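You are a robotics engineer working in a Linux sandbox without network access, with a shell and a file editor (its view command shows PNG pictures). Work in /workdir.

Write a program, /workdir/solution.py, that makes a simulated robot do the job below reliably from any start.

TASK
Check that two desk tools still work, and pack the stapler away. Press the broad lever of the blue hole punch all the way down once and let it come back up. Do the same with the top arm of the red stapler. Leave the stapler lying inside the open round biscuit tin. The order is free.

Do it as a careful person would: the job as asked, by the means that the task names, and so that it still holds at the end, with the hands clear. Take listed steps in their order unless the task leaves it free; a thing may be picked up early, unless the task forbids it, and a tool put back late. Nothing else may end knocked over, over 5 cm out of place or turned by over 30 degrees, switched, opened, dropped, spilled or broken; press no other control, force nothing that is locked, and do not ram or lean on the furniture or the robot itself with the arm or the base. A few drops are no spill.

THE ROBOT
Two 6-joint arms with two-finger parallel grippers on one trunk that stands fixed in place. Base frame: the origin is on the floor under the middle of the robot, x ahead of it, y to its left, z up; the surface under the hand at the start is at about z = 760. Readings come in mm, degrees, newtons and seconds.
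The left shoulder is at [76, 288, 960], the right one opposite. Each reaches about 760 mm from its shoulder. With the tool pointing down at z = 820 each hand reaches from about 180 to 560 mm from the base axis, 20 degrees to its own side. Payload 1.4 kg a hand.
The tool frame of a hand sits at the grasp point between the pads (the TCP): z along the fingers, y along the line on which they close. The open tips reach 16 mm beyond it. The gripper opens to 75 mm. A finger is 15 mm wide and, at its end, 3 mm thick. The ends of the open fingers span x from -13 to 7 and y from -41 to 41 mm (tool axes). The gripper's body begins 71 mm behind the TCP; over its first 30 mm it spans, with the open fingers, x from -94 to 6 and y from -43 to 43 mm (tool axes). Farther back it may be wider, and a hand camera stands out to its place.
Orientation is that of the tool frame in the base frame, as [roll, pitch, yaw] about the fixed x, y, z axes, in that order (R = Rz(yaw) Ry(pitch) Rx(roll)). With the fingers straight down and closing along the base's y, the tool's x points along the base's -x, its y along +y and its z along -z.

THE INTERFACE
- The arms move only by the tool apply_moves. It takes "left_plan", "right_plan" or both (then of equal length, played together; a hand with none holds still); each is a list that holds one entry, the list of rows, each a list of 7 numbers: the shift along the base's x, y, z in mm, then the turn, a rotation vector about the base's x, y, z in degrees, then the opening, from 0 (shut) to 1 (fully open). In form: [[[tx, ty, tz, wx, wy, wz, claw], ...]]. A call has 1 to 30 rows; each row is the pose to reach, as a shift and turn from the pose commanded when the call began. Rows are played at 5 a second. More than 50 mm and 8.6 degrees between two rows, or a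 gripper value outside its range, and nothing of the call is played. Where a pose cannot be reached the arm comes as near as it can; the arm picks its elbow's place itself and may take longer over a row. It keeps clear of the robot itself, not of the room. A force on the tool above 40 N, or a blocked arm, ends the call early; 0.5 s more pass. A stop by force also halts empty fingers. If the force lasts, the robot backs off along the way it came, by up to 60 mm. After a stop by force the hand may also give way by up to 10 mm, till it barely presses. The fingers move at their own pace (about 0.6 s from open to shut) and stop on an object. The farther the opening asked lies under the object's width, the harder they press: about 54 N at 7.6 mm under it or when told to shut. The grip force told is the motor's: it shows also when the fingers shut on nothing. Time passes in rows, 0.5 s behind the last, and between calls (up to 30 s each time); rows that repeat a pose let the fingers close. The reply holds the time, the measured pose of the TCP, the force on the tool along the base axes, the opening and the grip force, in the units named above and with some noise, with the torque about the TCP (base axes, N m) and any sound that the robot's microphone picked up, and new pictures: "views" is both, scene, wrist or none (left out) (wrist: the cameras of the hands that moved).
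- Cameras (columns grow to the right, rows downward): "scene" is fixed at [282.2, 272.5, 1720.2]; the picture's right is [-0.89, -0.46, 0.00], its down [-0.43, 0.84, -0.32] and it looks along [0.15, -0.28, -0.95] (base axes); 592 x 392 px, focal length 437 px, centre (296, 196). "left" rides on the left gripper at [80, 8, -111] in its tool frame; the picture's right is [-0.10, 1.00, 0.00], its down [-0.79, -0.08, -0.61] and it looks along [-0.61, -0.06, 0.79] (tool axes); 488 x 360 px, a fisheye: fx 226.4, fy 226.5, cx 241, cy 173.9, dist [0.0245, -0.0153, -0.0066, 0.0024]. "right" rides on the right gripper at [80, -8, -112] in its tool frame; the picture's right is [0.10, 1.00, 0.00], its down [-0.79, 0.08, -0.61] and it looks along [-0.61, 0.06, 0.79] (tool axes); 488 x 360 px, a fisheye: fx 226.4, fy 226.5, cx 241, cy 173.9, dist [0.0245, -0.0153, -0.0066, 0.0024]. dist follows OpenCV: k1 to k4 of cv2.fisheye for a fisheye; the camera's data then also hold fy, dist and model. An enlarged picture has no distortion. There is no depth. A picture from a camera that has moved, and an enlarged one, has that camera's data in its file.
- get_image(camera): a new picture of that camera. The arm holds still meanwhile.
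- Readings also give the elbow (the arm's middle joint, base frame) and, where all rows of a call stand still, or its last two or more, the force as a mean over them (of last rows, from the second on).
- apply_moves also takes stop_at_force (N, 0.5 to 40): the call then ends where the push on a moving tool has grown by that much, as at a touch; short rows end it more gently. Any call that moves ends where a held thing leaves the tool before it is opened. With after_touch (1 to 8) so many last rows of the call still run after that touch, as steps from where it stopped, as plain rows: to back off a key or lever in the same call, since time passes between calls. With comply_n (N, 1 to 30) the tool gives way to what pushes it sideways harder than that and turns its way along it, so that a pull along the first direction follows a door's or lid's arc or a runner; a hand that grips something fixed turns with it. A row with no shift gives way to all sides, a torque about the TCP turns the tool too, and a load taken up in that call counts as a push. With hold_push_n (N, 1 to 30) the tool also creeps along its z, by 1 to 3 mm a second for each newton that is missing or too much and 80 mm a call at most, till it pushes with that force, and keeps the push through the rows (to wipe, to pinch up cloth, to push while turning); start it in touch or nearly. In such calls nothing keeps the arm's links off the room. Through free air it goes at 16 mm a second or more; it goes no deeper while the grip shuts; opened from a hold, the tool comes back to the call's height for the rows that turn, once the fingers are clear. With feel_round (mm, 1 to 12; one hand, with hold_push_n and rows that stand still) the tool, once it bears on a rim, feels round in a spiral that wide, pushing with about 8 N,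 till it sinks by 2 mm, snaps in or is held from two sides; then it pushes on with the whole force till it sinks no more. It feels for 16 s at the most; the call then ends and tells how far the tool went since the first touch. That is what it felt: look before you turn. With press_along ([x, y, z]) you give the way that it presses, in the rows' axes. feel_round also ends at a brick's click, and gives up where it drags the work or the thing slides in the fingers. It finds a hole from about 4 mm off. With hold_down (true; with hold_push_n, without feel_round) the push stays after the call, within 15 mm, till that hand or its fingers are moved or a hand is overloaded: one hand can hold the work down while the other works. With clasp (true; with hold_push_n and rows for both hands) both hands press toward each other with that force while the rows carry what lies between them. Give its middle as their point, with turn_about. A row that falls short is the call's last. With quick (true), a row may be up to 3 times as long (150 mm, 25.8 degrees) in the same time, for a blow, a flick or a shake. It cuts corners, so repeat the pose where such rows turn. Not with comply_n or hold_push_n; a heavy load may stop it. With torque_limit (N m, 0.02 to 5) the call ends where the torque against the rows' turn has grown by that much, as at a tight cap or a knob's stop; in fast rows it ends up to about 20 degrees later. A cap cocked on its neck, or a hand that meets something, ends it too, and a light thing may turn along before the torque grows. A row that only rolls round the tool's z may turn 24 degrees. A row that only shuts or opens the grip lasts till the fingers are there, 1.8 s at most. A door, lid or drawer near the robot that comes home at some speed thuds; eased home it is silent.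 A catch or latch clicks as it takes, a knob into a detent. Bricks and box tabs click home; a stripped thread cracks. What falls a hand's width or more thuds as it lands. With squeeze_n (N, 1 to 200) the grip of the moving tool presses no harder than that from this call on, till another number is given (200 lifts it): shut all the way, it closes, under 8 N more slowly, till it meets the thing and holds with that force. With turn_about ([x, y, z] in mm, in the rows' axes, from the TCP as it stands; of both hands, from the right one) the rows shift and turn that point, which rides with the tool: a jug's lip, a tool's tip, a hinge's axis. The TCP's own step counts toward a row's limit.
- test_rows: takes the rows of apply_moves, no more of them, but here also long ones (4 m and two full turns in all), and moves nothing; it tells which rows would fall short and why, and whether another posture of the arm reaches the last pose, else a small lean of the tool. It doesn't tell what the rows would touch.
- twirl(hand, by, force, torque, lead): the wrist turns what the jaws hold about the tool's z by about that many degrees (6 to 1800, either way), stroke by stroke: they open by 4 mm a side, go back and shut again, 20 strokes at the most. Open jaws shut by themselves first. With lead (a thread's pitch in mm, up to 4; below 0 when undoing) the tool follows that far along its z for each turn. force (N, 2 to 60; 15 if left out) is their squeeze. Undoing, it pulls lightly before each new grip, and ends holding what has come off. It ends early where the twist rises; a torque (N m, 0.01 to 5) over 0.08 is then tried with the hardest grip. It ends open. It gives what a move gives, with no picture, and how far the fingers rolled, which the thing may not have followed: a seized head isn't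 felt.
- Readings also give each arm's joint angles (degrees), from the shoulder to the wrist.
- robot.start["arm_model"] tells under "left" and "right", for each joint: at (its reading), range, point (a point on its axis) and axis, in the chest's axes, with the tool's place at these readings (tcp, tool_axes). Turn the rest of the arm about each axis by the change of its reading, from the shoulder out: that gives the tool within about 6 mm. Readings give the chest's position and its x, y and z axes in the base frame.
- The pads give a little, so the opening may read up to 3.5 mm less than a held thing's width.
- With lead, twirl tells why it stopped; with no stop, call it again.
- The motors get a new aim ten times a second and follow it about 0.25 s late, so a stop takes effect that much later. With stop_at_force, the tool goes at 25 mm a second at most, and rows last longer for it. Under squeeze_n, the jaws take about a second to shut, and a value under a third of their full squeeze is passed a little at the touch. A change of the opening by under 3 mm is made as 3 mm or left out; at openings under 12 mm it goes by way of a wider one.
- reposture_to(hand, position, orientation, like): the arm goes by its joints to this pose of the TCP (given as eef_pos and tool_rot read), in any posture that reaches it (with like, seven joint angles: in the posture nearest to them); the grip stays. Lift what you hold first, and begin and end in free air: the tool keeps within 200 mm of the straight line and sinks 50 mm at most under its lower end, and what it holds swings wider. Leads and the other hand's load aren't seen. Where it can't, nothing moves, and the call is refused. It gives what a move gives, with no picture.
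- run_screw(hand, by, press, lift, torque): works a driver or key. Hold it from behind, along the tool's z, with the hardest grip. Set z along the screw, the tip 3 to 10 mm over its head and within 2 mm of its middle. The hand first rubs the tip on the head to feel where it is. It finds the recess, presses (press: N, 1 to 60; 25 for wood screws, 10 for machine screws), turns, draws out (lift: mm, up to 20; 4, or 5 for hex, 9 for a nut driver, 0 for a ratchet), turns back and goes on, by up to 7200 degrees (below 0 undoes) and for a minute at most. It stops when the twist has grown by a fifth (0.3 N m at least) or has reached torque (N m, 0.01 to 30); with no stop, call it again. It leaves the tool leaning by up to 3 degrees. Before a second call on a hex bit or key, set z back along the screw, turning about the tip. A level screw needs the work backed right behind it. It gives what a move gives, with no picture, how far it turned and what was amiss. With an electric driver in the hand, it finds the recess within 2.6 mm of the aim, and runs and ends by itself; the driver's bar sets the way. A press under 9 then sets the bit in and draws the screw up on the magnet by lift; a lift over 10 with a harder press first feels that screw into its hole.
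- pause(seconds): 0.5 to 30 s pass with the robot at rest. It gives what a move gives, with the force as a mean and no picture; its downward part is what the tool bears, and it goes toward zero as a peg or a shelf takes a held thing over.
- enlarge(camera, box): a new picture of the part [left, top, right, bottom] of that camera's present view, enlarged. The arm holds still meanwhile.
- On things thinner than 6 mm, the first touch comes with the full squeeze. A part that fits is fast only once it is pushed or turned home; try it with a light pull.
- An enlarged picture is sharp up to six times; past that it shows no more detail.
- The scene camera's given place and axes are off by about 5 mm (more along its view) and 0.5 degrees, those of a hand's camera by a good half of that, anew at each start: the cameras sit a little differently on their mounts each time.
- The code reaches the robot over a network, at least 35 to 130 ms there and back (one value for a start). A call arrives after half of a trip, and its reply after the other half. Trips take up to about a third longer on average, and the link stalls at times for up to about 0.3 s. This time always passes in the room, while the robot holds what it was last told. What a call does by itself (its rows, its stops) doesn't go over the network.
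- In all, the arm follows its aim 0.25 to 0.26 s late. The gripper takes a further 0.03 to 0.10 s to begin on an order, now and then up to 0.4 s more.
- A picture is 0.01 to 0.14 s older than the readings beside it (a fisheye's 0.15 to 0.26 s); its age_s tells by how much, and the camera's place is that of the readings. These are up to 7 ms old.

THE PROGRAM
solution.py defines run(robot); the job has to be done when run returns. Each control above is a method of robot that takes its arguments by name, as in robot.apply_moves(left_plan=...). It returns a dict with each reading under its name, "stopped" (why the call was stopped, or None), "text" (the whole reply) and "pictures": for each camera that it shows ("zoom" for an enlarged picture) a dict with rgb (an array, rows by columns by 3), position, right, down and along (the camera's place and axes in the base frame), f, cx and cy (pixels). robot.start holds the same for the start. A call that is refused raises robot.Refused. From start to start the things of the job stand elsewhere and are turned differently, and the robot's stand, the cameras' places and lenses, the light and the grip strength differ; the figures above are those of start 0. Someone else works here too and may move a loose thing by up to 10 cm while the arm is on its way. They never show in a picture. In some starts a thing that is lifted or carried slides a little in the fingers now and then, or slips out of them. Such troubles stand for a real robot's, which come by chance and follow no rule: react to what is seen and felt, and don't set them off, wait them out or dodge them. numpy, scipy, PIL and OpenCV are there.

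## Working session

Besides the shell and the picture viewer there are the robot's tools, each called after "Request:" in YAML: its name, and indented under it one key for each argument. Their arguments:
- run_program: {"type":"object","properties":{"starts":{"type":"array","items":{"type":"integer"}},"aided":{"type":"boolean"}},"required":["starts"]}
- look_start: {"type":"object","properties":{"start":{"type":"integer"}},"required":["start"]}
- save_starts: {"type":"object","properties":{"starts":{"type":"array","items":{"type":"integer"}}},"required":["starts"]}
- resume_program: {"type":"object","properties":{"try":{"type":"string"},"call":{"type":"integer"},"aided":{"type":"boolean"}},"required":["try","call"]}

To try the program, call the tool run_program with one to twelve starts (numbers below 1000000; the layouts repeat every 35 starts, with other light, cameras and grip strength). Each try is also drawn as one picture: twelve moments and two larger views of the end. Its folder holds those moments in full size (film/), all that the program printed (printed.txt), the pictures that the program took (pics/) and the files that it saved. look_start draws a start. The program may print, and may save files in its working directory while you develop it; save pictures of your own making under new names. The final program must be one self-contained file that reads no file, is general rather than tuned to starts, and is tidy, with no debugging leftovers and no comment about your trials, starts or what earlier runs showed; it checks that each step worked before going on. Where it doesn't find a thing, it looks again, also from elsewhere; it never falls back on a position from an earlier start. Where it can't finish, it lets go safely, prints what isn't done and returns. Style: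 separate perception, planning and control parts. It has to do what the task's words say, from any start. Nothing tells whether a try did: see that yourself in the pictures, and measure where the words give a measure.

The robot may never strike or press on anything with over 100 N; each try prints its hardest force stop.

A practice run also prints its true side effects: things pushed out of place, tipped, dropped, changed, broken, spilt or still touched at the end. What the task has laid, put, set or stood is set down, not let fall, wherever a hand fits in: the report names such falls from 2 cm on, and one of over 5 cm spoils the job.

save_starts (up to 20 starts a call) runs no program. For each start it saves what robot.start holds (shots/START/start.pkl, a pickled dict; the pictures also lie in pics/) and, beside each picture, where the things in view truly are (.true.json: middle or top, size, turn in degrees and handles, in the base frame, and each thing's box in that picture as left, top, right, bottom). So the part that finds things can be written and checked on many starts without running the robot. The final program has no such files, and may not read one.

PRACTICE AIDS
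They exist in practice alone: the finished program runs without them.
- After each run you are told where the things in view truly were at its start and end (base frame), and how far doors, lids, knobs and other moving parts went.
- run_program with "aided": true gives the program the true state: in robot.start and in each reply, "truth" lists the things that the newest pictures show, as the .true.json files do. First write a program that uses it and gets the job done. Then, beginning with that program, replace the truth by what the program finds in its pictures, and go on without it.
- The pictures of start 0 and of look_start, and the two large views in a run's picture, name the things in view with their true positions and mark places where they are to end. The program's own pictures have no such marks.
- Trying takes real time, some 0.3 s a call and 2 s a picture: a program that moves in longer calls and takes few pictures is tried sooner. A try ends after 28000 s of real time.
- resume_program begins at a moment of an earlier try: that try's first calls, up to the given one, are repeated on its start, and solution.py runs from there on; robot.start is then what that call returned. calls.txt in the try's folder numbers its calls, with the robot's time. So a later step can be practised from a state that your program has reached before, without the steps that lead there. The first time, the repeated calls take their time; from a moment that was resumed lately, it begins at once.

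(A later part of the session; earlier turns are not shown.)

```bash
cd /workdir && sed -n 520,960p solution.py
```

```text
    for spoke in spokes(60):
        rim, along = TIN_RADIUS * spoke, np.cross(spoke, [0, 0, 1])
        edge = np.clip((contrast(rim, 5 * spoke) - contrast(rim, 5 * along)) / 0.15, 0, 1)
        score = score + edge * at(metal, rim - 8 * spoke) * at(metal, 0.6 * rim)
    score = ndimage.gaussian_filter(score, 0.7)
    peaks = np.argwhere(score == ndimage.maximum_filter(score, 7))
    best = peaks[np.argsort(-score[tuple(peaks.T)])[:count]]
    return at(grid, np.zeros(2))[tuple(best.T)]


def fit_rim(view, guess, pivot, spread, change):
    """Fit the tin's rim to the edges near it. The misfit is the share of the rim not found."""
    ways = spokes(120)
    rim = TIN_RADIUS * ways + [0.0, 0.0, TIN_HEIGHT]

    def gaps(values):
        inverse = np.linalg.inv(displaced(guess, pivot, values))
        origin, slopes = transform(inverse, [view.origin])[0], rays @ inverse[:3, :3].T
        hits = origin + slopes * (TIN_HEIGHT - origin[2]) / slopes[:, 2:]
        return np.hypot(hits[:, 0], hits[:, 1]) - TIN_RADIUS

    for span in (12.0, 7.0, 5.0):
        steps = np.arange(-span, span, 0.5)
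        across = rim[:, None] + steps[:, None] * ways[:, None]
        lines = transform(displaced(guess, pivot, change), across)
        slope = np.abs(ndimage.gaussian_filter1d(view.colours(lines), 2.0, axis=1, order=1)).sum(-1)
        clear = view.shows(lines).all(1) & (slope.max(1) > 0.008)
        rays = unit(lines[np.arange(len(rim)), slope.argmax(1)] - view.origin)[clear]
        change = solve(gaps, change, spread, span / 4)
    found = (np.abs(gaps(change)) < 1.2).sum() / len(rim)
    return Sighting(change, displaced(guess, pivot, change), 1.0 - found)


def looks_like_lid(view, pose):
    """Whether a round thing has a light and even face; the open tin's inside is shaded."""
    rings = np.concatenate([radius * spokes(radius) for radius in range(5, 86, 5)])
    face = transform(raised(pose, TIN_HEIGHT), rings)
    dark, middle, light = np.percentile(view.colours(face[view.shows(face)])[:, 1], [5, 50, 95])
    wood = np.median(view.brightness[view.masks["wood"]])
    return middle > min(1.15 * wood, 0.9) and light - dark < 0.45 * middle


def locate_tin(view):
    """The pose of the open tin anywhere in the picture, or None."""
    slant = 3.0 if view.fisheye else 0.5
    spread = np.array([10.0, 10.0, 10.0, slant, slant, 0.1])
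    best, least = None, 0.6
    for x, y, _ in rim_candidates(view, *WORK_AREA, TIN_HEIGHT, count=5):
        guess = table_pose(x, y)
        seen = fit_rim(view, guess, raised(guess, TIN_HEIGHT), spread, NO_CHANGE)
        if seen.misfit < least and not looks_like_lid(view, seen.pose):
            rim = onto_table(view, raised(seen.pose, TIN_HEIGHT), TIN_HEIGHT)
            best, least = table_pose(*rim[:2, 3]), seen.misfit
    return best


def sight_tin(view, expected, pivot, change):
    """Where a hand's camera sees the tin that is expected at a pose, or None."""
    middle = expected[:2, 3] + change[:2]
    starts = [np.array([*(rim - place_of(expected))[:2], rise, 0.0, 0.0, 0.0])
              for rise in range(-10, 31, 10)
              for rim in rim_candidates(view, middle - 50, middle + 50, TIN_HEIGHT + rise, count=2)]
    spread = np.array([20.0, 20.0, 12.0, 2.5, 2.5, 0.1])
    seen = min((fit_rim(view, expected, pivot, spread, start) for start in [change, *starts]),
               key=lambda fit: fit.misfit)
    return seen if seen.misfit < 0.72 else None


class TableMap:
    """Distances to the table's edge and to whatever else lies on it."""

    STEP = 3.0

    def __init__(self, view, known):
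        """`known` masks the things whose shapes are dealt with elsewhere."""
        grid = plan_grid(*WORK_AREA, self.STEP)
        wood = view.sample(view.masks["wood"], grid) > 0.5
        labels, count = ndimage.label(opened(closed(wood, 2), 7))
        if count == 0:
            raise Trouble("the table is not in sight")
        areas = np.bincount(labels.ravel())[1:]
        wide = np.isin(labels, 1 + np.flatnonzero(areas > 0.2 * areas.max()))
        top = np.zeros(wood.shape, np.uint8)
        cv2.fillConvexPoly(top, cv2.convexHull(np.argwhere(wide)[:, ::-1].astype(np.int32)), 1)
        clutter = opened((top > 0) & ~wood & (view.sample(known, grid) < 0.5), 2)
        self.to_edge = self.STEP * (ndimage.distance_transform_edt(top)
                                    - ndimage.distance_transform_edt(1 - top))
        self.to_clutter = self.STEP * ndimage.distance_transform_edt(~clutter)

    def least(self, distances, points):
        """The least value of one of the distance maps under each set of points."""
        cells = np.moveaxis((points[..., :2] - WORK_AREA[0]) / self.STEP, -1, 0)
        return ndimage.map_coordinates(distances, cells, order=1, mode="nearest").min(-1)


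class Layout:
    """Where the things of the job are, and where the table is bare."""

    def __init__(self, scene, punch, stapler, tin):
        self.punch, self.stapler, self.tin = punch, stapler, tin
        wall = np.concatenate([TIN_RADIUS * spokes(24) + [0, 0, z] for z in (0.0, TIN_HEIGHT)])
        known = silhouette(scene, [wall], tin)
        for placed in (punch, stapler):
            known |= silhouette(scene, [placed.tool.corners], placed.pose)
        self.table = TableMap(scene, grown(known, 3))

    def stapler_in_tin(self):
        corners = transform(self.stapler.pose, self.stapler.tool.corners) - place_of(self.tin)
        return np.hypot(corners[:, 0], corners[:, 1]).max() < TIN_RADIUS + 20.0


# =============================================================================
# Planning
# =============================================================================

FINGERTIP = np.array([2.0, 0.0, 15.0])
PRESS_OPENING, CLEAR_OPENING = 13.0, 66.0
GREATEST_PUSH = 33.0
LOW_CARRY, HIGH_CARRY = 25.0, TIN_HEIGHT + 52.0


class Chain:
    """Closed-form kinematics of an arm.

    Its six angles are the shoulder's swivel, the upper arm's lean from upright,
    the bends of elbow and wrist, and the tool's swing and roll.
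    """

    MARGINS = np.array([5.0, 5.0, 0.0, 6.0, 8.0, 6.0])
    LEAST_BEND = 27.0
    STIFFNESS = np.array([80.0, 80.0, 80.0, 10.0, 10.0, 10.0]) * 1000  # N mm / rad

    def __init__(self, model, chest):
        moving = [0, 1, 3, 4, 5, 6]
        points = np.array(model["point"])[moving] + chest
        axes = np.array(model["axis"])[moving]
        tool = make_pose(np.add(model["tcp"], chest), np.array(model["tool_axes"]).T)
        wrist = points[5] + axes[5] * (axes[5] @ (points[4] - points[5]))
        self.base = np.append(points[0, :2], points[1, 2])
        self.shoulder = np.linalg.norm(points[1] - self.base)
        self.links = np.linalg.norm(np.diff([*points[1:4], wrist], axis=0), axis=1)
        self.tool_offset = (place_of(tool) - wrist) @ tool[:3, :3]

        angles = self.angles(tool)
        frame = euler("ZY", angles[0], angles[1:4].sum())
        own_axes = [[0, 0, 1], *[frame[:, 1]] * 3, frame[:, 0], tool[:3, 2]]
        signs = np.sign((axes * own_axes).sum(1))
        spans = (np.array(model["range"]) - np.array(model["at"])[:, None])[moving]
        low, high = np.sort(angles[:, None] + signs[:, None] * spans).T
        self.low, self.high = low + self.MARGINS, high - self.MARGINS
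        self.low[2] = self.LEAST_BEND

    def pose(self, angles):
        angles = np.asarray(angles, float)
        swivel, slopes = angles[..., 0], np.cumsum(angles[..., 1:4], -1)
        out = self.shoulder + np.sin(np.radians(slopes)) @ self.links
        wrist = np.stack([out * np.cos(np.radians(swivel)), out * np.sin(np.radians(swivel)),
                          np.cos(np.radians(slopes)) @ self.links], -1)
        rotation = euler("ZYX", swivel, slopes[..., 2], angles[..., 4]) @ euler("Z", angles[..., 5])
        return make_pose(self.base + wrist + rotation @ self.tool_offset, rotation)

    def angles(self, pose):
        """The elbow-up posture for a pose; the elbow is straight where it is too far."""
        upper, fore, drop = self.links
        wrist = place_of(pose) - pose[..., :3, :3] @ self.tool_offset - self.base
        swivel = np.arctan2(wrist[..., 1], wrist[..., 0])
        cos, sin = np.cos(swivel)[..., None], np.sin(swivel)[..., None]
        outward = cos * pose[..., 0, :3] + sin * pose[..., 1, :3]
        across = cos * pose[..., 1, :3] - sin * pose[..., 0, :3]
        slope = np.arctan2(outward[..., 2], pose[..., 2, 2]) % (2 * np.pi)
        out = np.hypot(wrist[..., 0], wrist[..., 1]) - self.shoulder - drop * np.sin(slope)
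        up = wrist[..., 2] - drop * np.cos(slope)
        bend = np.arccos(np.clip((out**2 + up**2 - upper**2 - fore**2) / (2 * upper * fore), -1, 1))
        lean = np.arctan2(out, up) - np.arctan2(fore * np.sin(bend), upper + fore * np.cos(bend))
        swing = -np.arcsin(np.clip(across[..., 2], -1, 1))
        roll = np.arctan2(across[..., 0], across[..., 1])
        return np.degrees(np.stack([swivel, lean, bend, slope - lean - bend, swing, roll], -1))

    def allows(self, angles):
        return ((angles >= self.low) & (angles <= self.high)).all(-1)

    def bearing(self, position):
        offset = position - self.base
        return np.degrees(np.arctan2(offset[..., 1], offset[..., 0]))

    def leant(self, pose, lean):
        """The pose with its fingers leant away from the shoulder, which adds reach."""
        axis = unit(np.cross(place_of(pose) - self.base, [0.0, 0.0, 1.0]))
        return turned(pose, axis * np.asarray(lean)[..., None])

    def needed_lean(self, pose, leans=np.arange(0.0, 60.0, 0.5)):
        """The first of some leans that brings a pose within reach; infinite if none does."""
        poses = pose.reshape(-1, 4, 4)
        needed = np.full(len(poses), np.inf)
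        for lean in leans:
            left = np.flatnonzero(np.isinf(needed))
            if len(left):
                needed[left[self.allows(self.angles(self.leant(poses[left], lean)))]] = lean
        return needed.reshape(pose.shape[:-2])

    def within_reach(self, pose):
        lean = self.needed_lean(pose)
        if not np.isfinite(lean).all():
            raise Trouble("a pose is out of reach")
        return self.leant(pose, lean)

    def joint_way(self, start, end):
        return self.pose(np.linspace(self.angles(start), self.angles(end), 40))

    def give(self, angles):
        """By how many degrees each joint's command has to lead it to lift 1 N at the fingertip."""
        nudge = 0.01
        nudged = self.pose(angles[..., None, :] + nudge * np.eye(7, 6))
        tips = transform(nudged, [FINGERTIP])[..., 0, 2]
        levers = (tips[..., :6] - tips[..., 6:]) / np.radians(nudge)
        return np.degrees(levers / self.STIFFNESS)


def hand_outline():
    """Points on the outside of the open fingers and of the camera, in the tool frame."""
    sections = [(15, -8, 3, 2), (-3, -17, 6, 2), (-20, -28, 10, 2), (-40, -45, 17, 3),
                (-60, -90, 25, 4)]
    finger = [(x, CLEAR_OPENING / 2 + thickness, z)
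              for z, back, thickness, count in sections for x in np.linspace(back, 7, count)]
    camera = [(30, 4, -120), (55, 4, -120), (71, 18, -118), (89, 18, -104), (103, 18, -122)]
    return mirrored(finger + camera)


HAND_OUTLINE = hand_outline()
STAPLER_OUTLINE = mirrored([(x, 19, 0) for x in np.linspace(-75, 75, 7)])


def box_distance(beyond):
    return np.linalg.norm(np.maximum(beyond, 0), axis=-1) + np.minimum(beyond.max(-1), 0)


def tin_clearance(points, layout):
    """The least distance from each set of points to the tin's wall."""
    local = points - place_of(layout.tin)
    wall = np.abs(np.hypot(local[..., 0], local[..., 1]) - TIN_RADIUS) - 1.5
    return box_distance(np.stack([wall, local[..., 2] - TIN_HEIGHT], -1)).min(-1)


def clearance(points, layout):
    """The least distance from each set of points to the hole punch or the tin's wall."""
    local = (points - place_of(layout.punch.pose)) @ layout.punch.pose[:3, :3]
    to_punch = box_distance(np.abs(local) - PUNCH.corners.max(0)).min(-1)
    return np.minimum(to_punch, tin_clearance(points, layout))


def combinations(*choices):
    return [values.ravel() for values in np.meshgrid(*choices)]


def shortfall(value, wanted, scale, least=-np.inf):
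    """A cost that grows as a value falls short of what is wanted."""
    return np.where(value < least, np.inf, (np.maximum(wanted - value, 0.0) / scale)**2)


def reach_cost(chain, hand_poses):
    """Zero where a pose leaves the arm reach to spare for corrections."""
    lean = chain.needed_lean(hand_poses, (-6, -3, 0, 3, 6, 10, 15, 20, 25, 30))
    roll = np.abs(chain.angles(hand_poses)[..., 5])
    return shortfall(-lean, 6.0, 6.0) + shortfall(-roll, -90.0, 10.0)


def holding_cost(chain, hand_poses, layout):
    """How awkward it is to take or release the stapler with the hand at these poses."""
    room = clearance(transform(hand_poses, HAND_OUTLINE), layout)
    cramped = shortfall(room, 28.0, 10.0, least=-6.0)
    return reach_cost(chain, raised(hand_poses, LOW_CARRY)) + cramped


def stapler_grips(stapler):
    """Poses of the hand astride the stapler near its middle, and their costs."""
    places = [-15.0] if stapler.resting_on == "side" else [-15.0, 0.0, 15.0]
    along, heading, tilt = combinations(places, [0.0, 180.0], np.arange(-14.0, 36.0, 7.0))
    height = {"foot": 34.0, "side": 24.0, "back": 48.0}[stapler.resting_on] + 0.13 * along
    grips = tool_pose(np.column_stack([along, 0 * along, height]), heading, tilt)
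    return grips, ((tilt - 7.0) / 20.0)**2 + (along / 15.0)**2


def plan_opening(layout, hand_pose):
    """How wide the fingers go down round the stapler: less so where they have little room."""
    if layout.stapler.tool.resting_on == "side":
        return FULL_OPENING
    room = clearance(transform(hand_pose, HAND_OUTLINE), layout)
    return np.clip(CLEAR_OPENING + 2 * (room - 10.0), 53.0, CLEAR_OPENING)


def plan_press(chains, layout, placed):
    """The hand, and its pose as it first touches the lever."""
    tool, pose = placed.tool, placed.pose
    if tool.resting_on != "foot":
        raise Trouble(f"the {tool.name} lies on its {tool.resting_on}")
    point = transform(pose, [tool.press_point])[0]
    options = []
    for hand, chain in chains.items():
        # Two fingertips astride the stapler's narrow back cannot slip off it.
        headings = yaw_of(pose) + np.array([0, 180]) if tool is STAPLER else [chain.bearing(point)]
        heading, skew, tilt = combinations(headings, range(-45, 46, 15), range(0, 41, 5))
        touches = tool_pose(point, heading + skew, tilt) @ make_pose(-FINGERTIP)
        room = tin_clearance(transform(touches, HAND_OUTLINE), layout)
        costs = (reach_cost(chain, raised(touches, LOW_CARRY)) + ((tilt - 10) / 15)**2
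                 + (skew / 25)**2 + shortfall(room, 40.0, 10.0, least=0.0))
        options += [(cost, hand, touch) for cost, touch in zip(costs, touches) if np.isfinite(cost)]
    for cost, hand, touch in sorted(options, key=lambda option: option[0]):
        chain = chains[hand]
        deepest = chain.angles(chain.within_reach(raised(touch, -20.0)))
        if chain.allows(deepest - GREATEST_PUSH * chain.give(deepest)):
            return hand, touch
    raise Trouble(f"no hand can press the {tool.name} where it stands")


@dataclass
class Transfer:
    """One hand's move of the stapler: into the tin, or to a spot on the way there."""

    hand: str
    grip: np.ndarray  # the hand's pose in the stapler's frame
    goal: np.ndarray
    into_tin: bool


def tin_goals(chain, grips, layout):
    """For each grip, the best pose of the stapler in the tin and its cost."""
    goals = table_pose(*layout.tin[:2, 3], np.arange(0.0, 360.0, 10.0), TIN_FLOOR)
    hands = goals[:, None] @ grips
    costs = holding_cost(chain, hands, layout) + 0.3 * reach_cost(chain, raised(hands, HIGH_CARRY))
    costs += (chain.angles(hands)[..., 5] / 150.0)**2
    return goals[costs.argmin(0)], costs.min(0)


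def free_spots(chains, layout, most=700):
    """Poses in which the stapler can stand on bare table, near enough to be passed on."""
    places = plan_grid(*WORK_AREA, 12.0).reshape(-1, 3)
    far = np.max([np.linalg.norm((places - chain.base)[:, :2], axis=1) for chain in chains], axis=0)
    usable = (far < 590.0) & (layout.table.least(layout.table.to_edge, places[:, None]) > 30.0)
    usable &= np.linalg.norm(places - place_of(layout.tin), axis=1) > TIN_RADIUS
    yaws = np.arange(0.0, 360.0, 10.0)
    spots = table_pose(places[usable, :1], places[usable, 1:2], yaws).reshape(-1, 4, 4)
    outlines = transform(spots, STAPLER_OUTLINE)
    costs = (shortfall(layout.table.least(layout.table.to_edge, outlines), 55.0, 15.0, least=15.0)
             + shortfall(layout.table.least(layout.table.to_clutter, outlines), 30.0, 8.0)
             + shortfall(clearance(outlines, layout), 45.0, 15.0, least=12.0))
    best = np.argsort(costs + np.repeat(shortfall(-far[usable], -470.0, 30.0), len(yaws)))[:most]
    return spots[best], costs[best]


def plan_transfer(chains, layout):
    """The next move of the stapler toward the tin."""
    grips, grip_costs = stapler_grips(layout.stapler.tool)
    options = []
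    for hand, chain in chains.items():
        taking = grip_costs + holding_cost(chain, layout.stapler.pose @ grips, layout)
        own, taking = grips[np.isfinite(taking)], taking[np.isfinite(taking)]
        if not len(own):
            continue
        goals, packing = tin_goals(chain, own, layout)
        best = np.argmin(taking + packing)
        options.append((taking[best] + packing[best], Transfer(hand, own[best], goals[best], True)))

        for other in chains.values():
            packing = grip_costs + tin_goals(other, grips, layout)[1]
            useful = np.isfinite(packing)
            spots, spot_costs = free_spots([chain, other], layout) if useful.any() else ([], [])
            if not len(spots):
                continue
            retaking = holding_cost(other, spots[:, None] @ grips[useful], layout)
            onward = spot_costs + (retaking + packing[useful]).min(1)
            costs = taking + holding_cost(chain, spots[:, None] @ own, layout) + onward[:, None]
            spot, best = np.unravel_index(costs.argmin(), costs.shape)
            options.append((costs[spot, best] + 2.0, Transfer(hand, own[best], spots[spot], False)))
    cost, transfer = min(options, key=lambda option: option[0], default=(np.inf, None))
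    if not np.isfinite(cost):
        raise Trouble("the arms cannot bring the stapler to the tin from where it is")
    return transfer


def plan_carry(chain, layout, transfer):
    """The stapler's way from above its place to above its goal: low if there is room, else high."""
    start, share = layout.stapler.pose, np.linspace(0.0, 1.0, 21)
    ends = np.array([start, transfer.goal])
    bearings = chain.bearing(place_of(ends))
    rolls = wrapped(yaw_of(ends @ transfer.grip) + 180.0 - bearings)
    turn = np.diff(bearings + rolls)[0]
    timings = np.array([share, share**3, 1 - (1 - share)**3])
    line = place_of(start) + np.outer(share, place_of(transfer.goal) - place_of(start))
    upright = make_pose([0, 0, 0], euler("Z", (timings - 1) * turn) @ transfer.goal[:3, :3])
    if not transfer.into_tin:
        bows = plan_grid((-120, -120), (121, 121), 24.0).reshape(-1, 3) * [1, 1, 0]
        places = line + bows[:, None] * (4 * share * (1 - share))[:, None]
        ways = raised(shifted(upright, places[:, None]), LOW_CARRY).reshape(-1, len(share), 4, 4)
        room = clearance(transform(ways, STAPLER_OUTLINE), layout)
        middles = place_of(ways)[..., None, :]
        costs = (shortfall(room, 45.0, 12.0, least=min(15.0, room[0, 0] - 1, room[0, -1] - 1))
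                 + shortfall(layout.table.least(layout.table.to_edge, middles), 60.0, 15.0)
                 + shortfall(layout.table.least(layout.table.to_clutter, middles), 50.0, 25.0)
                 + 0.5 * holding_cost(chain, ways @ transfer.grip, layout)).mean(1)
        costs += distance(ways[:, 1:], ways[:, :-1]).sum(1) / 200.0
        if np.isfinite(costs.min()):
            return ways[costs.argmin()]
    return raised(shifted(upright[0], line), HIGH_CARRY)


def carrying_poses(chain, stapler, way, grip):
    """Hand poses within reach for a way of the stapler; a leant stapler is held higher."""
    hands = chain.within_reach(way @ grip)
    wanted, lowest = (transform(poses, stapler.corners)[..., 2].min(-1)
                      for poses in (way, hands @ np.linalg.inv(grip)))
    return raised(hands, np.maximum(wanted - lowest, 0.0))


def plan_lookouts(chain):
    """Poses from which a hand's camera overlooks its half of the table."""
    places = np.array([(x, np.sign(chain.base[1]) * y, TABLE_Z + 210.0)
                       for x, y in ((400, 260), (400, 90), (490, 170))])
    return chain.within_reach(tool_pose(places, chain.bearing(places), 0.0))


# =============================================================================
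# Control
# =============================================================================

ROWS_PER_SECOND = 5
ROWS_PER_CALL = 22
TRAVEL_Z = TABLE_Z + 170.0
STAPLER_WEIGHT = 3.0
GREATEST_LEAD = 3.5
FAST, STEADY, GENTLE = 210.0, 110.0, 50.0  # mm/s


def paced(way, speed):
    """One pose for each row along closely spaced poses, starting and ending softly."""
    turns = turn_between(way[:-1], way[1:])
    shifts = np.diff(place_of(way), axis=0)
    lengths = np.maximum(np.linalg.norm(shifts, axis=1) * ROWS_PER_SECOND / speed,
                         np.linalg.norm(turns, axis=1) / min(8.0, speed / 15.0)) + 1e-6
    marks = np.concatenate([[0.0], np.cumsum(lengths)])
    paces = np.array([0.4, *[1.0] * int(marks[-1]), 0.5, 0.15])
    stations = np.interp(np.cumsum(paces) / paces.sum() * marks[-1], marks, np.arange(len(way)))
```

```bash
cd /workdir && sed -n 960,1400p solution.py
```

```text
    stations = np.interp(np.cumsum(paces) / paces.sum() * marks[-1], marks, np.arange(len(way)))
    index = np.minimum(stations.astype(int), len(way) - 2)
    share = (stations - index)[:, None]
    return turned(shifted(way[index], share * shifts[index]), share * turns[index])


class Arm:
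    """Moves one arm with soft joints, and keeps its last command and readings."""

    def __init__(self, robot, hand):
        self.robot, self.hand = robot, hand
        self.chain = Chain(robot.start["arm_model"][hand], np.array(robot.start["chest position"]))
        self.reply = robot.start
        self.target = self.aim = self.pose  # where the hand is wanted, and the command for that
        self.aim_known = True  # a halt leaves the command somewhere near the hand
        self.aimed_opening = min(self.opening, FULL_OPENING)
        self.lift = 0.0  # the upward force that the hand exerts
        self.lead = np.zeros(6)  # by how much the command leads each joint against friction
        self.offset, self.twist = np.zeros(3), np.zeros(3)  # of the readings against the layout

    @property
    def pose(self):
        rotation = euler("xyz", *self.reply[f"{self.hand}_tool_rot"])
        return make_pose(self.reply[f"{self.hand}_eef_pos"], rotation)

    @property
    def pivot(self):
        return make_pose(place_of(self.pose))

    @property
    def opening(self):
        return self.reply[f"{self.hand}_opening"]

    @property
    def grips(self):
        return self.aimed_opening == 0.0 and self.opening > 20.0

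    @property
    def upward_force(self):
        return self.reply[f"{self.hand}_force"][2]

    @property
    def heard_thud(self):
        return "thud" in self.reply["text"]

    def wait(self, seconds):
        self.reply = self.robot.pause(seconds=seconds)

    def view(self):
        self.wait(0.5)
        view = View(self.robot.get_image(camera=self.hand)["pictures"][self.hand])
        view.hide(finger_parts(self.opening), self.pose)
        return view

    def align(self, sighting):
        """Take over what the hand's camera has shown about the errors of the readings."""
        self.offset = sighting.change[:3]
        self.twist = euler("Z", -self.chain.bearing(place_of(self.pose))) @ sighting.change[3:]

    def corrected(self, pose):
        """What the arm reads when its hand is truly at a pose in the layout."""
        twist = euler("Z", self.chain.bearing(place_of(pose))) @ self.twist
        return turned(shifted(pose, self.offset), twist)

    def play(self, aims, **options):
        """Command one row for each pose, in a single call."""
        rows = np.column_stack([place_of(aims) - place_of(self.aim), turn_between(self.aim, aims),
                                np.full(len(aims), self.aimed_opening / FULL_OPENING)])
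        try:
            self.reply = self.robot.apply_moves(**{f"{self.hand}_plan": [rows.tolist()]}, **options)
        except self.robot.Refused as refusal:
            raise Trouble(f"a move of the {self.hand} arm was refused: {refusal}") from refusal
        stopped = self.reply["stopped"]
        last_row = re.search(r"out of reach.*?row (\d+)", self.reply["text"])
        self.aim = self.pose if stopped else aims[int(last_row[1]) - 1 if last_row else -1]
        if stopped or distance(self.aim, aims[-1]) > 1.0:
            self.target, self.lift, self.lead, self.aim_known = self.pose, 0.0, np.zeros(6), False
            raise Trouble(stopped or f"the {self.hand} arm cannot go on along its way")

    def regain_aim(self):
        """After a halt, take the command to lie where the hand now hangs free."""
        if not self.aim_known:
            self.target, self.aim, self.aim_known = self.pose, self.pose, True

    def set_opening(self, opening, rows=4, **options):
        self.aimed_opening = opening
        self.play(np.array([self.aim] * rows), **options)

    def follow(self, way, speed, lift=None):
        """Go along closely spaced poses, while the hand's upward force changes to `lift`."""
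        way = self.chain.within_reach(way)
        lifts = np.linspace(self.lift, self.lift if lift is None else lift, len(way))
        angles = self.chain.angles(way)
        aims = self.chain.pose(angles + self.lead + lifts[:, None] * self.chain.give(angles))
        aims = paced(np.concatenate([[self.aim], aims]), speed)
        for first in range(0, len(aims), ROWS_PER_CALL):
            self.play(aims[first:first + ROWS_PER_CALL])
        self.target, self.lift = way[-1], lifts[-1]

    def line_to(self, pose, speed=STEADY, lift=None):
        self.follow(between(self.target, pose), speed, lift)

    def travel_to(self, pose, speed=FAST):
        """Go up, over everything on the table, and down to a pose."""
        def rise_from(end):
            return self.chain.within_reach(between(end, at_level(end, max(TRAVEL_Z, end[2, 3]))))

        up, down = rise_from(self.target), rise_from(pose)
        self.lead = np.zeros(6)
        self.follow(np.concatenate([up, self.chain.joint_way(up[-1], down[-1]), down[::-1]]), speed)
        self.regain_aim()

    def settle_at(self, pose, speed=STEADY):
        """Go straight to a pose and make up for the joints' friction."""
        for _ in range(3):
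            self.line_to(pose, speed)
            miss = place_of(pose) - place_of(self.pose)
            if (np.abs(miss) < [2.0, 2.0, 3.5]).all():
                return
            if miss[2] < -5.0 and self.upward_force > 70.0 / -miss[2]:
                raise Trouble(f"the {self.hand} hand has come down on something")
            lag = self.chain.angles(self.target) - self.chain.angles(self.pose)
            self.lead += 0.8 * lag
            self.lead /= max(1.0, np.abs(self.lead).max() / GREATEST_LEAD)
        if np.linalg.norm(miss) > 18.0:
            raise Trouble(f"something is in the {self.hand} hand's way")

    def set_down(self):
        """Lower the stapler until something bears it, then release it and rise."""
        stalls = 0
        while stalls < 2:
            level = self.pose[2, 3]
            if not self.grips:
                raise Trouble("the stapler has slipped out of the fingers")
            if level < TABLE_Z + self.offset[2]:
                raise Trouble("nothing bears the stapler")
            self.line_to(at_level(self.target, level - 8.0), GENTLE, STAPLER_WEIGHT - 4.0 * stalls)
            stalls = stalls + 1 if self.pose[2, 3] > level - 3.0 else 0
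        self.line_to(at_level(self.target, level), GENTLE, lift=0.0)
        width = self.opening
        self.set_opening(min(width + 9.0, FULL_OPENING), rows=3)
        self.set_opening(min(width + 24.0, FULL_OPENING), rows=2)
        self.line_to(raised(self.target, 70.0), 70.0)

    def withdraw(self):
        """Set down what the hand holds, and rise until it hangs free."""
        if self.grips:
            with suppress(Trouble):
                self.set_down()
        if self.grips:
            with suppress(Trouble):
                self.set_opening(FULL_OPENING)
        for _ in range(6):
            if self.pose[2, 3] < TRAVEL_Z - 40.0:
                with suppress(Trouble):
                    self.line_to(raised(self.target, 50.0))
        self.regain_aim()

    def park(self):
        """Fold the arm to its own side, out of the scene camera's view of the work."""
        rest = self.chain.pose([np.sign(self.chain.base[1]) * 40.0, 0.0, 92.0, 70.0, 0.0, 0.0])
        if distance(self.target, rest) > 30.0:
            self.travel_to(rest)


class Approach:
    """Guides a hand to a resting tool by its camera, and notices if the tool is moved."""

    STAYED_PUT = 14.0  # two sightings of a tool that has not moved lie closer than this

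    def __init__(self, arm, placed, leeway):
        self.arm, self.placed, self.leeway = arm, placed, leeway
        self.seen = Sighting(NO_CHANGE, placed.pose, 0.0)

    def look(self, expected, change, limit):
        seen = sight_tool(self.arm.view(), expected, self.arm.pivot, RESTING_SPREAD, change)
        if (seen is None or np.linalg.norm((seen.change - change)[:2]) > limit
                or abs(seen.change[5]) > self.leeway / 4):
            raise Trouble(f"the {self.placed.tool.name} is not where it was")
        return seen

    def hover(self, target, height, opening=CLEAR_OPENING):
        """Bring the open hand `height` above a target. Returns the target as the arm reads it."""
        self.arm.set_opening(opening)
        self.arm.travel_to(backed(target, height + 15.0))
        for limit in (self.leeway, self.STAYED_PUT):
            self.seen = self.look(self.placed, self.seen.change, limit)
            self.arm.align(self.seen)
            self.arm.settle_at(backed(self.arm.corrected(target), height))
        return self.arm.corrected(target)

    def confirm(self):
        self.look(Placed(self.placed.tool, self.seen.pose), NO_CHANGE, self.STAYED_PUT)

    def lever_is_up(self):
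        """Whether the tool, where it was last seen, looks more like released than pressed."""
        view, tool = self.arm.view(), self.placed.tool
        up, down = (sight_tool(view, Placed(shape, self.seen.pose), self.arm.pivot, UNMOVED_SPREAD)
                    for shape in (tool, tool.pressed()))
        return down is None or (up is not None and up.misfit < down.misfit)


def push_lever(arm, placed, touch):
    """Push harder step by step until the lever is at its stop, then let it up.

    Returns whether it was heard or felt to go its whole way.
    """
    motions = placed.pose @ placed.tool.lever_motion(np.linspace(0.0, 1.0, 9))
    arc = transform(motions, [placed.tool.press_point])[:, 0]
    arc -= arc[0]
    stroke = -arc[-1, 2]

    def push(force, depth):
        shift = [*(np.interp(depth, -arc[:, 2], arc[:, axis]) for axis in (0, 1)), -depth]
        arm.line_to(shifted(touch, shift), GENTLE, lift=-force)
        return touch[2, 3] - arm.pose[2, 3]

    depth, heard, felt = push(2.0, 0.0), False, False
    bottom = stroke + min(depth, 0.0)
    try:
        for force in np.linspace(6.0, GREATEST_PUSH, 7):
            depth = push(force, min(depth, stroke + 10.0))
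            if heard or depth > stroke + 22.0:
                break
            heard = depth > 0.5 * stroke and arm.heard_thud
            felt = depth > bottom and arm.upward_force > GREATEST_PUSH - 7.0
    except Trouble:
        # An arm that is halted at the lever's stop has finished the stroke all the same.
        felt = felt or (depth > 0.3 * stroke and arm.heard_thud)
    with suppress(Trouble):
        push(0.0, 0.0)
    return heard or felt


class Carry:
    """Takes the stapler, carries it and sets it down, watching how it sits in the fingers."""

    def __init__(self, arm, layout, transfer):
        self.arm, self.layout, self.transfer = arm, layout, transfer
        self.stapler = layout.stapler.tool
        self.grip = self.first_grip = transfer.grip

    def run(self, leeway):
        self.take(leeway)
        origin = self.arm.pose @ np.linalg.inv(self.grip)
        try:
            self.bring()
            if self.transfer.into_tin:
                self.enter_tin()
            with suppress(Trouble):  # this near its place it is best set down, however it sits
                self.check_grip()
                self.arm.settle_at(raised(self.hand_at(self.transfer.goal), 14.0), GENTLE)
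            self.arm.set_down()
        except Trouble:
            self.put_back(origin @ self.grip)
            raise

    def take(self, leeway):
        """Go down astride the stapler, looking on the way, and grip it."""
        arm, on_side = self.arm, self.stapler.resting_on == "side"
        approach = Approach(arm, self.layout.stapler, leeway)
        target = self.layout.stapler.pose @ self.grip
        target = approach.hover(target, 89.0 - self.grip[2, 3], plan_opening(self.layout, target))
        arm.line_to(backed(target, 27.0), GENTLE)
        approach.confirm()
        arm.settle_at(target, GENTLE)
        approach.confirm()
        # A hard grip on a stapler that lies on its side would work its lever.
        arm.set_opening(60.0 if on_side else 44.0, rows=2)
        arm.set_opening(0.0, rows=5, squeeze_n=18 if on_side else 200)
        self.check_grip()
        self.first_grip = self.grip
        arm.lift, arm.lead = STAPLER_WEIGHT, np.zeros(6)

    def check_grip(self):
        """See how the stapler sits in the fingers now. Returns the view past it."""
        view, hand = self.arm.view(), self.arm.pose
        if not self.arm.grips:
            raise Trouble("the stapler is not in the fingers")
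        view.hide([finger_sections(self.arm.opening).reshape(-1, 3)], hand)
        planned = Placed(self.stapler, hand @ np.linalg.inv(self.transfer.grip), on_table=False)
        seen = sight_tool(view, planned, hand, HELD_SPREAD)
        if seen is not None:
            self.grip = np.linalg.inv(seen.pose) @ hand
        elif self.stapler.colour != "black":  # a black foot is lost against a dark background
            raise Trouble("the stapler does not sit well in the fingers")
        view.hide([self.stapler.corners], hand @ np.linalg.inv(self.grip))
        return view

    def hand_at(self, poses):
        return self.arm.corrected(carrying_poses(self.arm.chain, self.stapler, poses, self.grip))

    def lift_to(self, pose, speed):
        """Lift the stapler over its old place, and make sure that it has not slid down."""
        self.arm.settle_at(self.hand_at(pose), speed)
        self.check_grip()
        if self.grip[2, 3] > self.first_grip[2, 3] + 10.0:
            raise Trouble("the stapler has slid down in the fingers")

    def bring(self):
        way = plan_carry(self.arm.chain, self.layout, self.transfer)
        lifted = raised(self.layout.stapler.pose, LOW_CARRY)
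        self.lift_to(lifted, GENTLE)
        if distance(lifted, way[0]) > 1.0:
            self.lift_to(way[0], STEADY)
        self.arm.follow(self.hand_at(way), STEADY)

    def enter_tin(self):
        """Centre the stapler over the tin, and lower it past the rim while the tin stays put."""
        arm, change = self.arm, NO_CHANGE
        arm.settle_at(arm.target)
        for height in (TIN_HEIGHT + 30.0, TIN_HEIGHT + 14.0, 45.0):
            seen = sight_tin(self.check_grip(), self.layout.tin, arm.pivot, change)
            if seen is None or (change.any() and np.linalg.norm((seen.change - change)[:2]) > 15.0):
                raise Trouble("the tin is not where it was")
            change = seen.change
            arm.offset = change[:3]
            arm.settle_at(self.hand_at(raised(self.transfer.goal, height)), GENTLE)

    def put_back(self, rest):
        """Return the stapler to where it was taken, if it is still in the fingers."""
        arm = self.arm
        arm.wait(1.5)  # fingers that have lost it shut meanwhile
        if arm.grips:
            if np.linalg.norm((place_of(rest) - place_of(arm.pose))[:2]) > 25.0:
                above = raised(rest, HIGH_CARRY)
                arm.settle_at(at_level(arm.target, above[2, 3]))
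                arm.travel_to(above, STEADY)
            arm.settle_at(raised(rest, 14.0), GENTLE)
            arm.set_down()


class Job:
    """Carries out the task, checking each step and repeating those that fail."""

    ATTEMPTS = 7

    def __init__(self, robot):
        self.robot = robot
        self.arms = {hand: Arm(robot, hand) for hand in HANDS}
        self.chains = {hand: arm.chain for hand, arm in self.arms.items()}
        self.came_back = {}  # for each tool that has been pressed

    def close_up(self, scene, kind):
        """Locate a tool in an enlarged part of the scene picture."""
        for _, patch in patches_anywhere(scene, kind):
            middle = np.argwhere(patch).mean(0)[::-1]
            half = 110.0 * scene.scale_at(scene.at_height(middle, LEVER_HEIGHT))
            box = np.hstack([np.maximum(middle - half, 0), np.minimum(middle + half, scene.size)])
            reply = self.robot.enlarge(camera="scene", box=box.astype(int).tolist())
            placed = locate_tool(View(reply["pictures"]["zoom"]), kind)
            if placed is not None:
                return placed
        return None

    def lookouts(self):
        """Views of the table from above, by each hand's camera in turn."""
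        for arm in self.arms.values():
            for pose in plan_lookouts(arm.chain):
                arm.travel_to(pose)
                yield arm.view()
            arm.park()

    def survey(self):
        """Find the things with the scene camera, and with the hands' cameras those it misses."""
        self.park()
        scene = View(self.robot.get_image(camera="scene")["pictures"]["scene"])
        punch, stapler = self.close_up(scene, PUNCH), self.close_up(scene, STAPLER)
        tin = locate_tin(scene)
        views = self.lookouts()
        while punch is None or stapler is None or tin is None:
            view = next(views, None)
            if view is None:
                raise Trouble("the hole punch, the stapler or the tin is nowhere to be seen")
            punch = punch or locate_tool(view, PUNCH)
            stapler = stapler or locate_tool(view, STAPLER)
            tin = locate_tin(view) if tin is None else tin
        self.park()
        return Layout(scene, punch, stapler, tin)

    def park(self):
        for arm in self.arms.values():
            arm.park()

    def press(self, kind, leeway):
        """Press a tool's lever, unless that has been done. Returns whether it came back up."""
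        if kind not in self.came_back:
            layout = self.survey()
            placed = layout.punch if kind is PUNCH else layout.stapler
            hand, touch = plan_press(self.chains, layout, placed)
            arm = self.arms[hand]
            approach = Approach(arm, placed, leeway)
            touch = approach.hover(touch, 25.0)
            arm.set_opening(PRESS_OPENING)
            arm.settle_at(raised(touch, 10.0), GENTLE)
            approach.confirm()
            if not push_lever(arm, placed, touch):
                raise Trouble(f"the {kind.name} did not go all the way down")
            self.came_back[kind] = True
            arm.line_to(raised(touch, 45.0))
            arm.set_opening(CLEAR_OPENING)
            self.came_back[kind] = approach.lever_is_up()
        return self.came_back[kind]

    def pack(self, leeway):
        """Move the stapler until it is seen in the tin."""
        for _ in range(4):
            layout = self.survey()
            if layout.stapler_in_tin():
                return True
            transfer = plan_transfer(self.chains, layout)
            Carry(self.arms[transfer.hand], layout, transfer).run(leeway)
        raise Trouble("the stapler is still not in the tin")

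    def attempt(self, step, *arguments):
        """Try a step a few times, trusting the hand's camera more each time."""
        for failures in range(self.ATTEMPTS):
            try:
                return step(*arguments, leeway=36.0 + 7.0 * failures)
            except (Trouble, self.robot.Refused) as trouble:
                print(f"Setback: {trouble}.")
                for arm in self.arms.values():
                    arm.withdraw()
        return False


def run(robot):
    job = Job(robot)
    results = {
        "pressing the hole punch and letting it come back up": job.attempt(job.press, PUNCH),
        "pressing the stapler and letting it come back up": job.attempt(job.press, STAPLER),
        "putting the stapler into the tin": job.attempt(job.pack),
    }
    with suppress(Trouble):
        job.park()
    undone = [step for step, done in results.items() if not done]
    print("Not done: " + "; ".join(undone) + "." if undone else "Done.")
```

```bash
cd /workdir && wc -l solution.py && python3 -c "import ast;ast.parse(open('solution.py').read());print('ok')" && cp solution.py dev/final_v4.py && grep -n "note(\|pickle\|open(" solution.py; ls runs | tail -5
```

```text
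1396 solution.py
ok
033_start109
034_start4070
035_start4070
036_start4070
037_start4070
```

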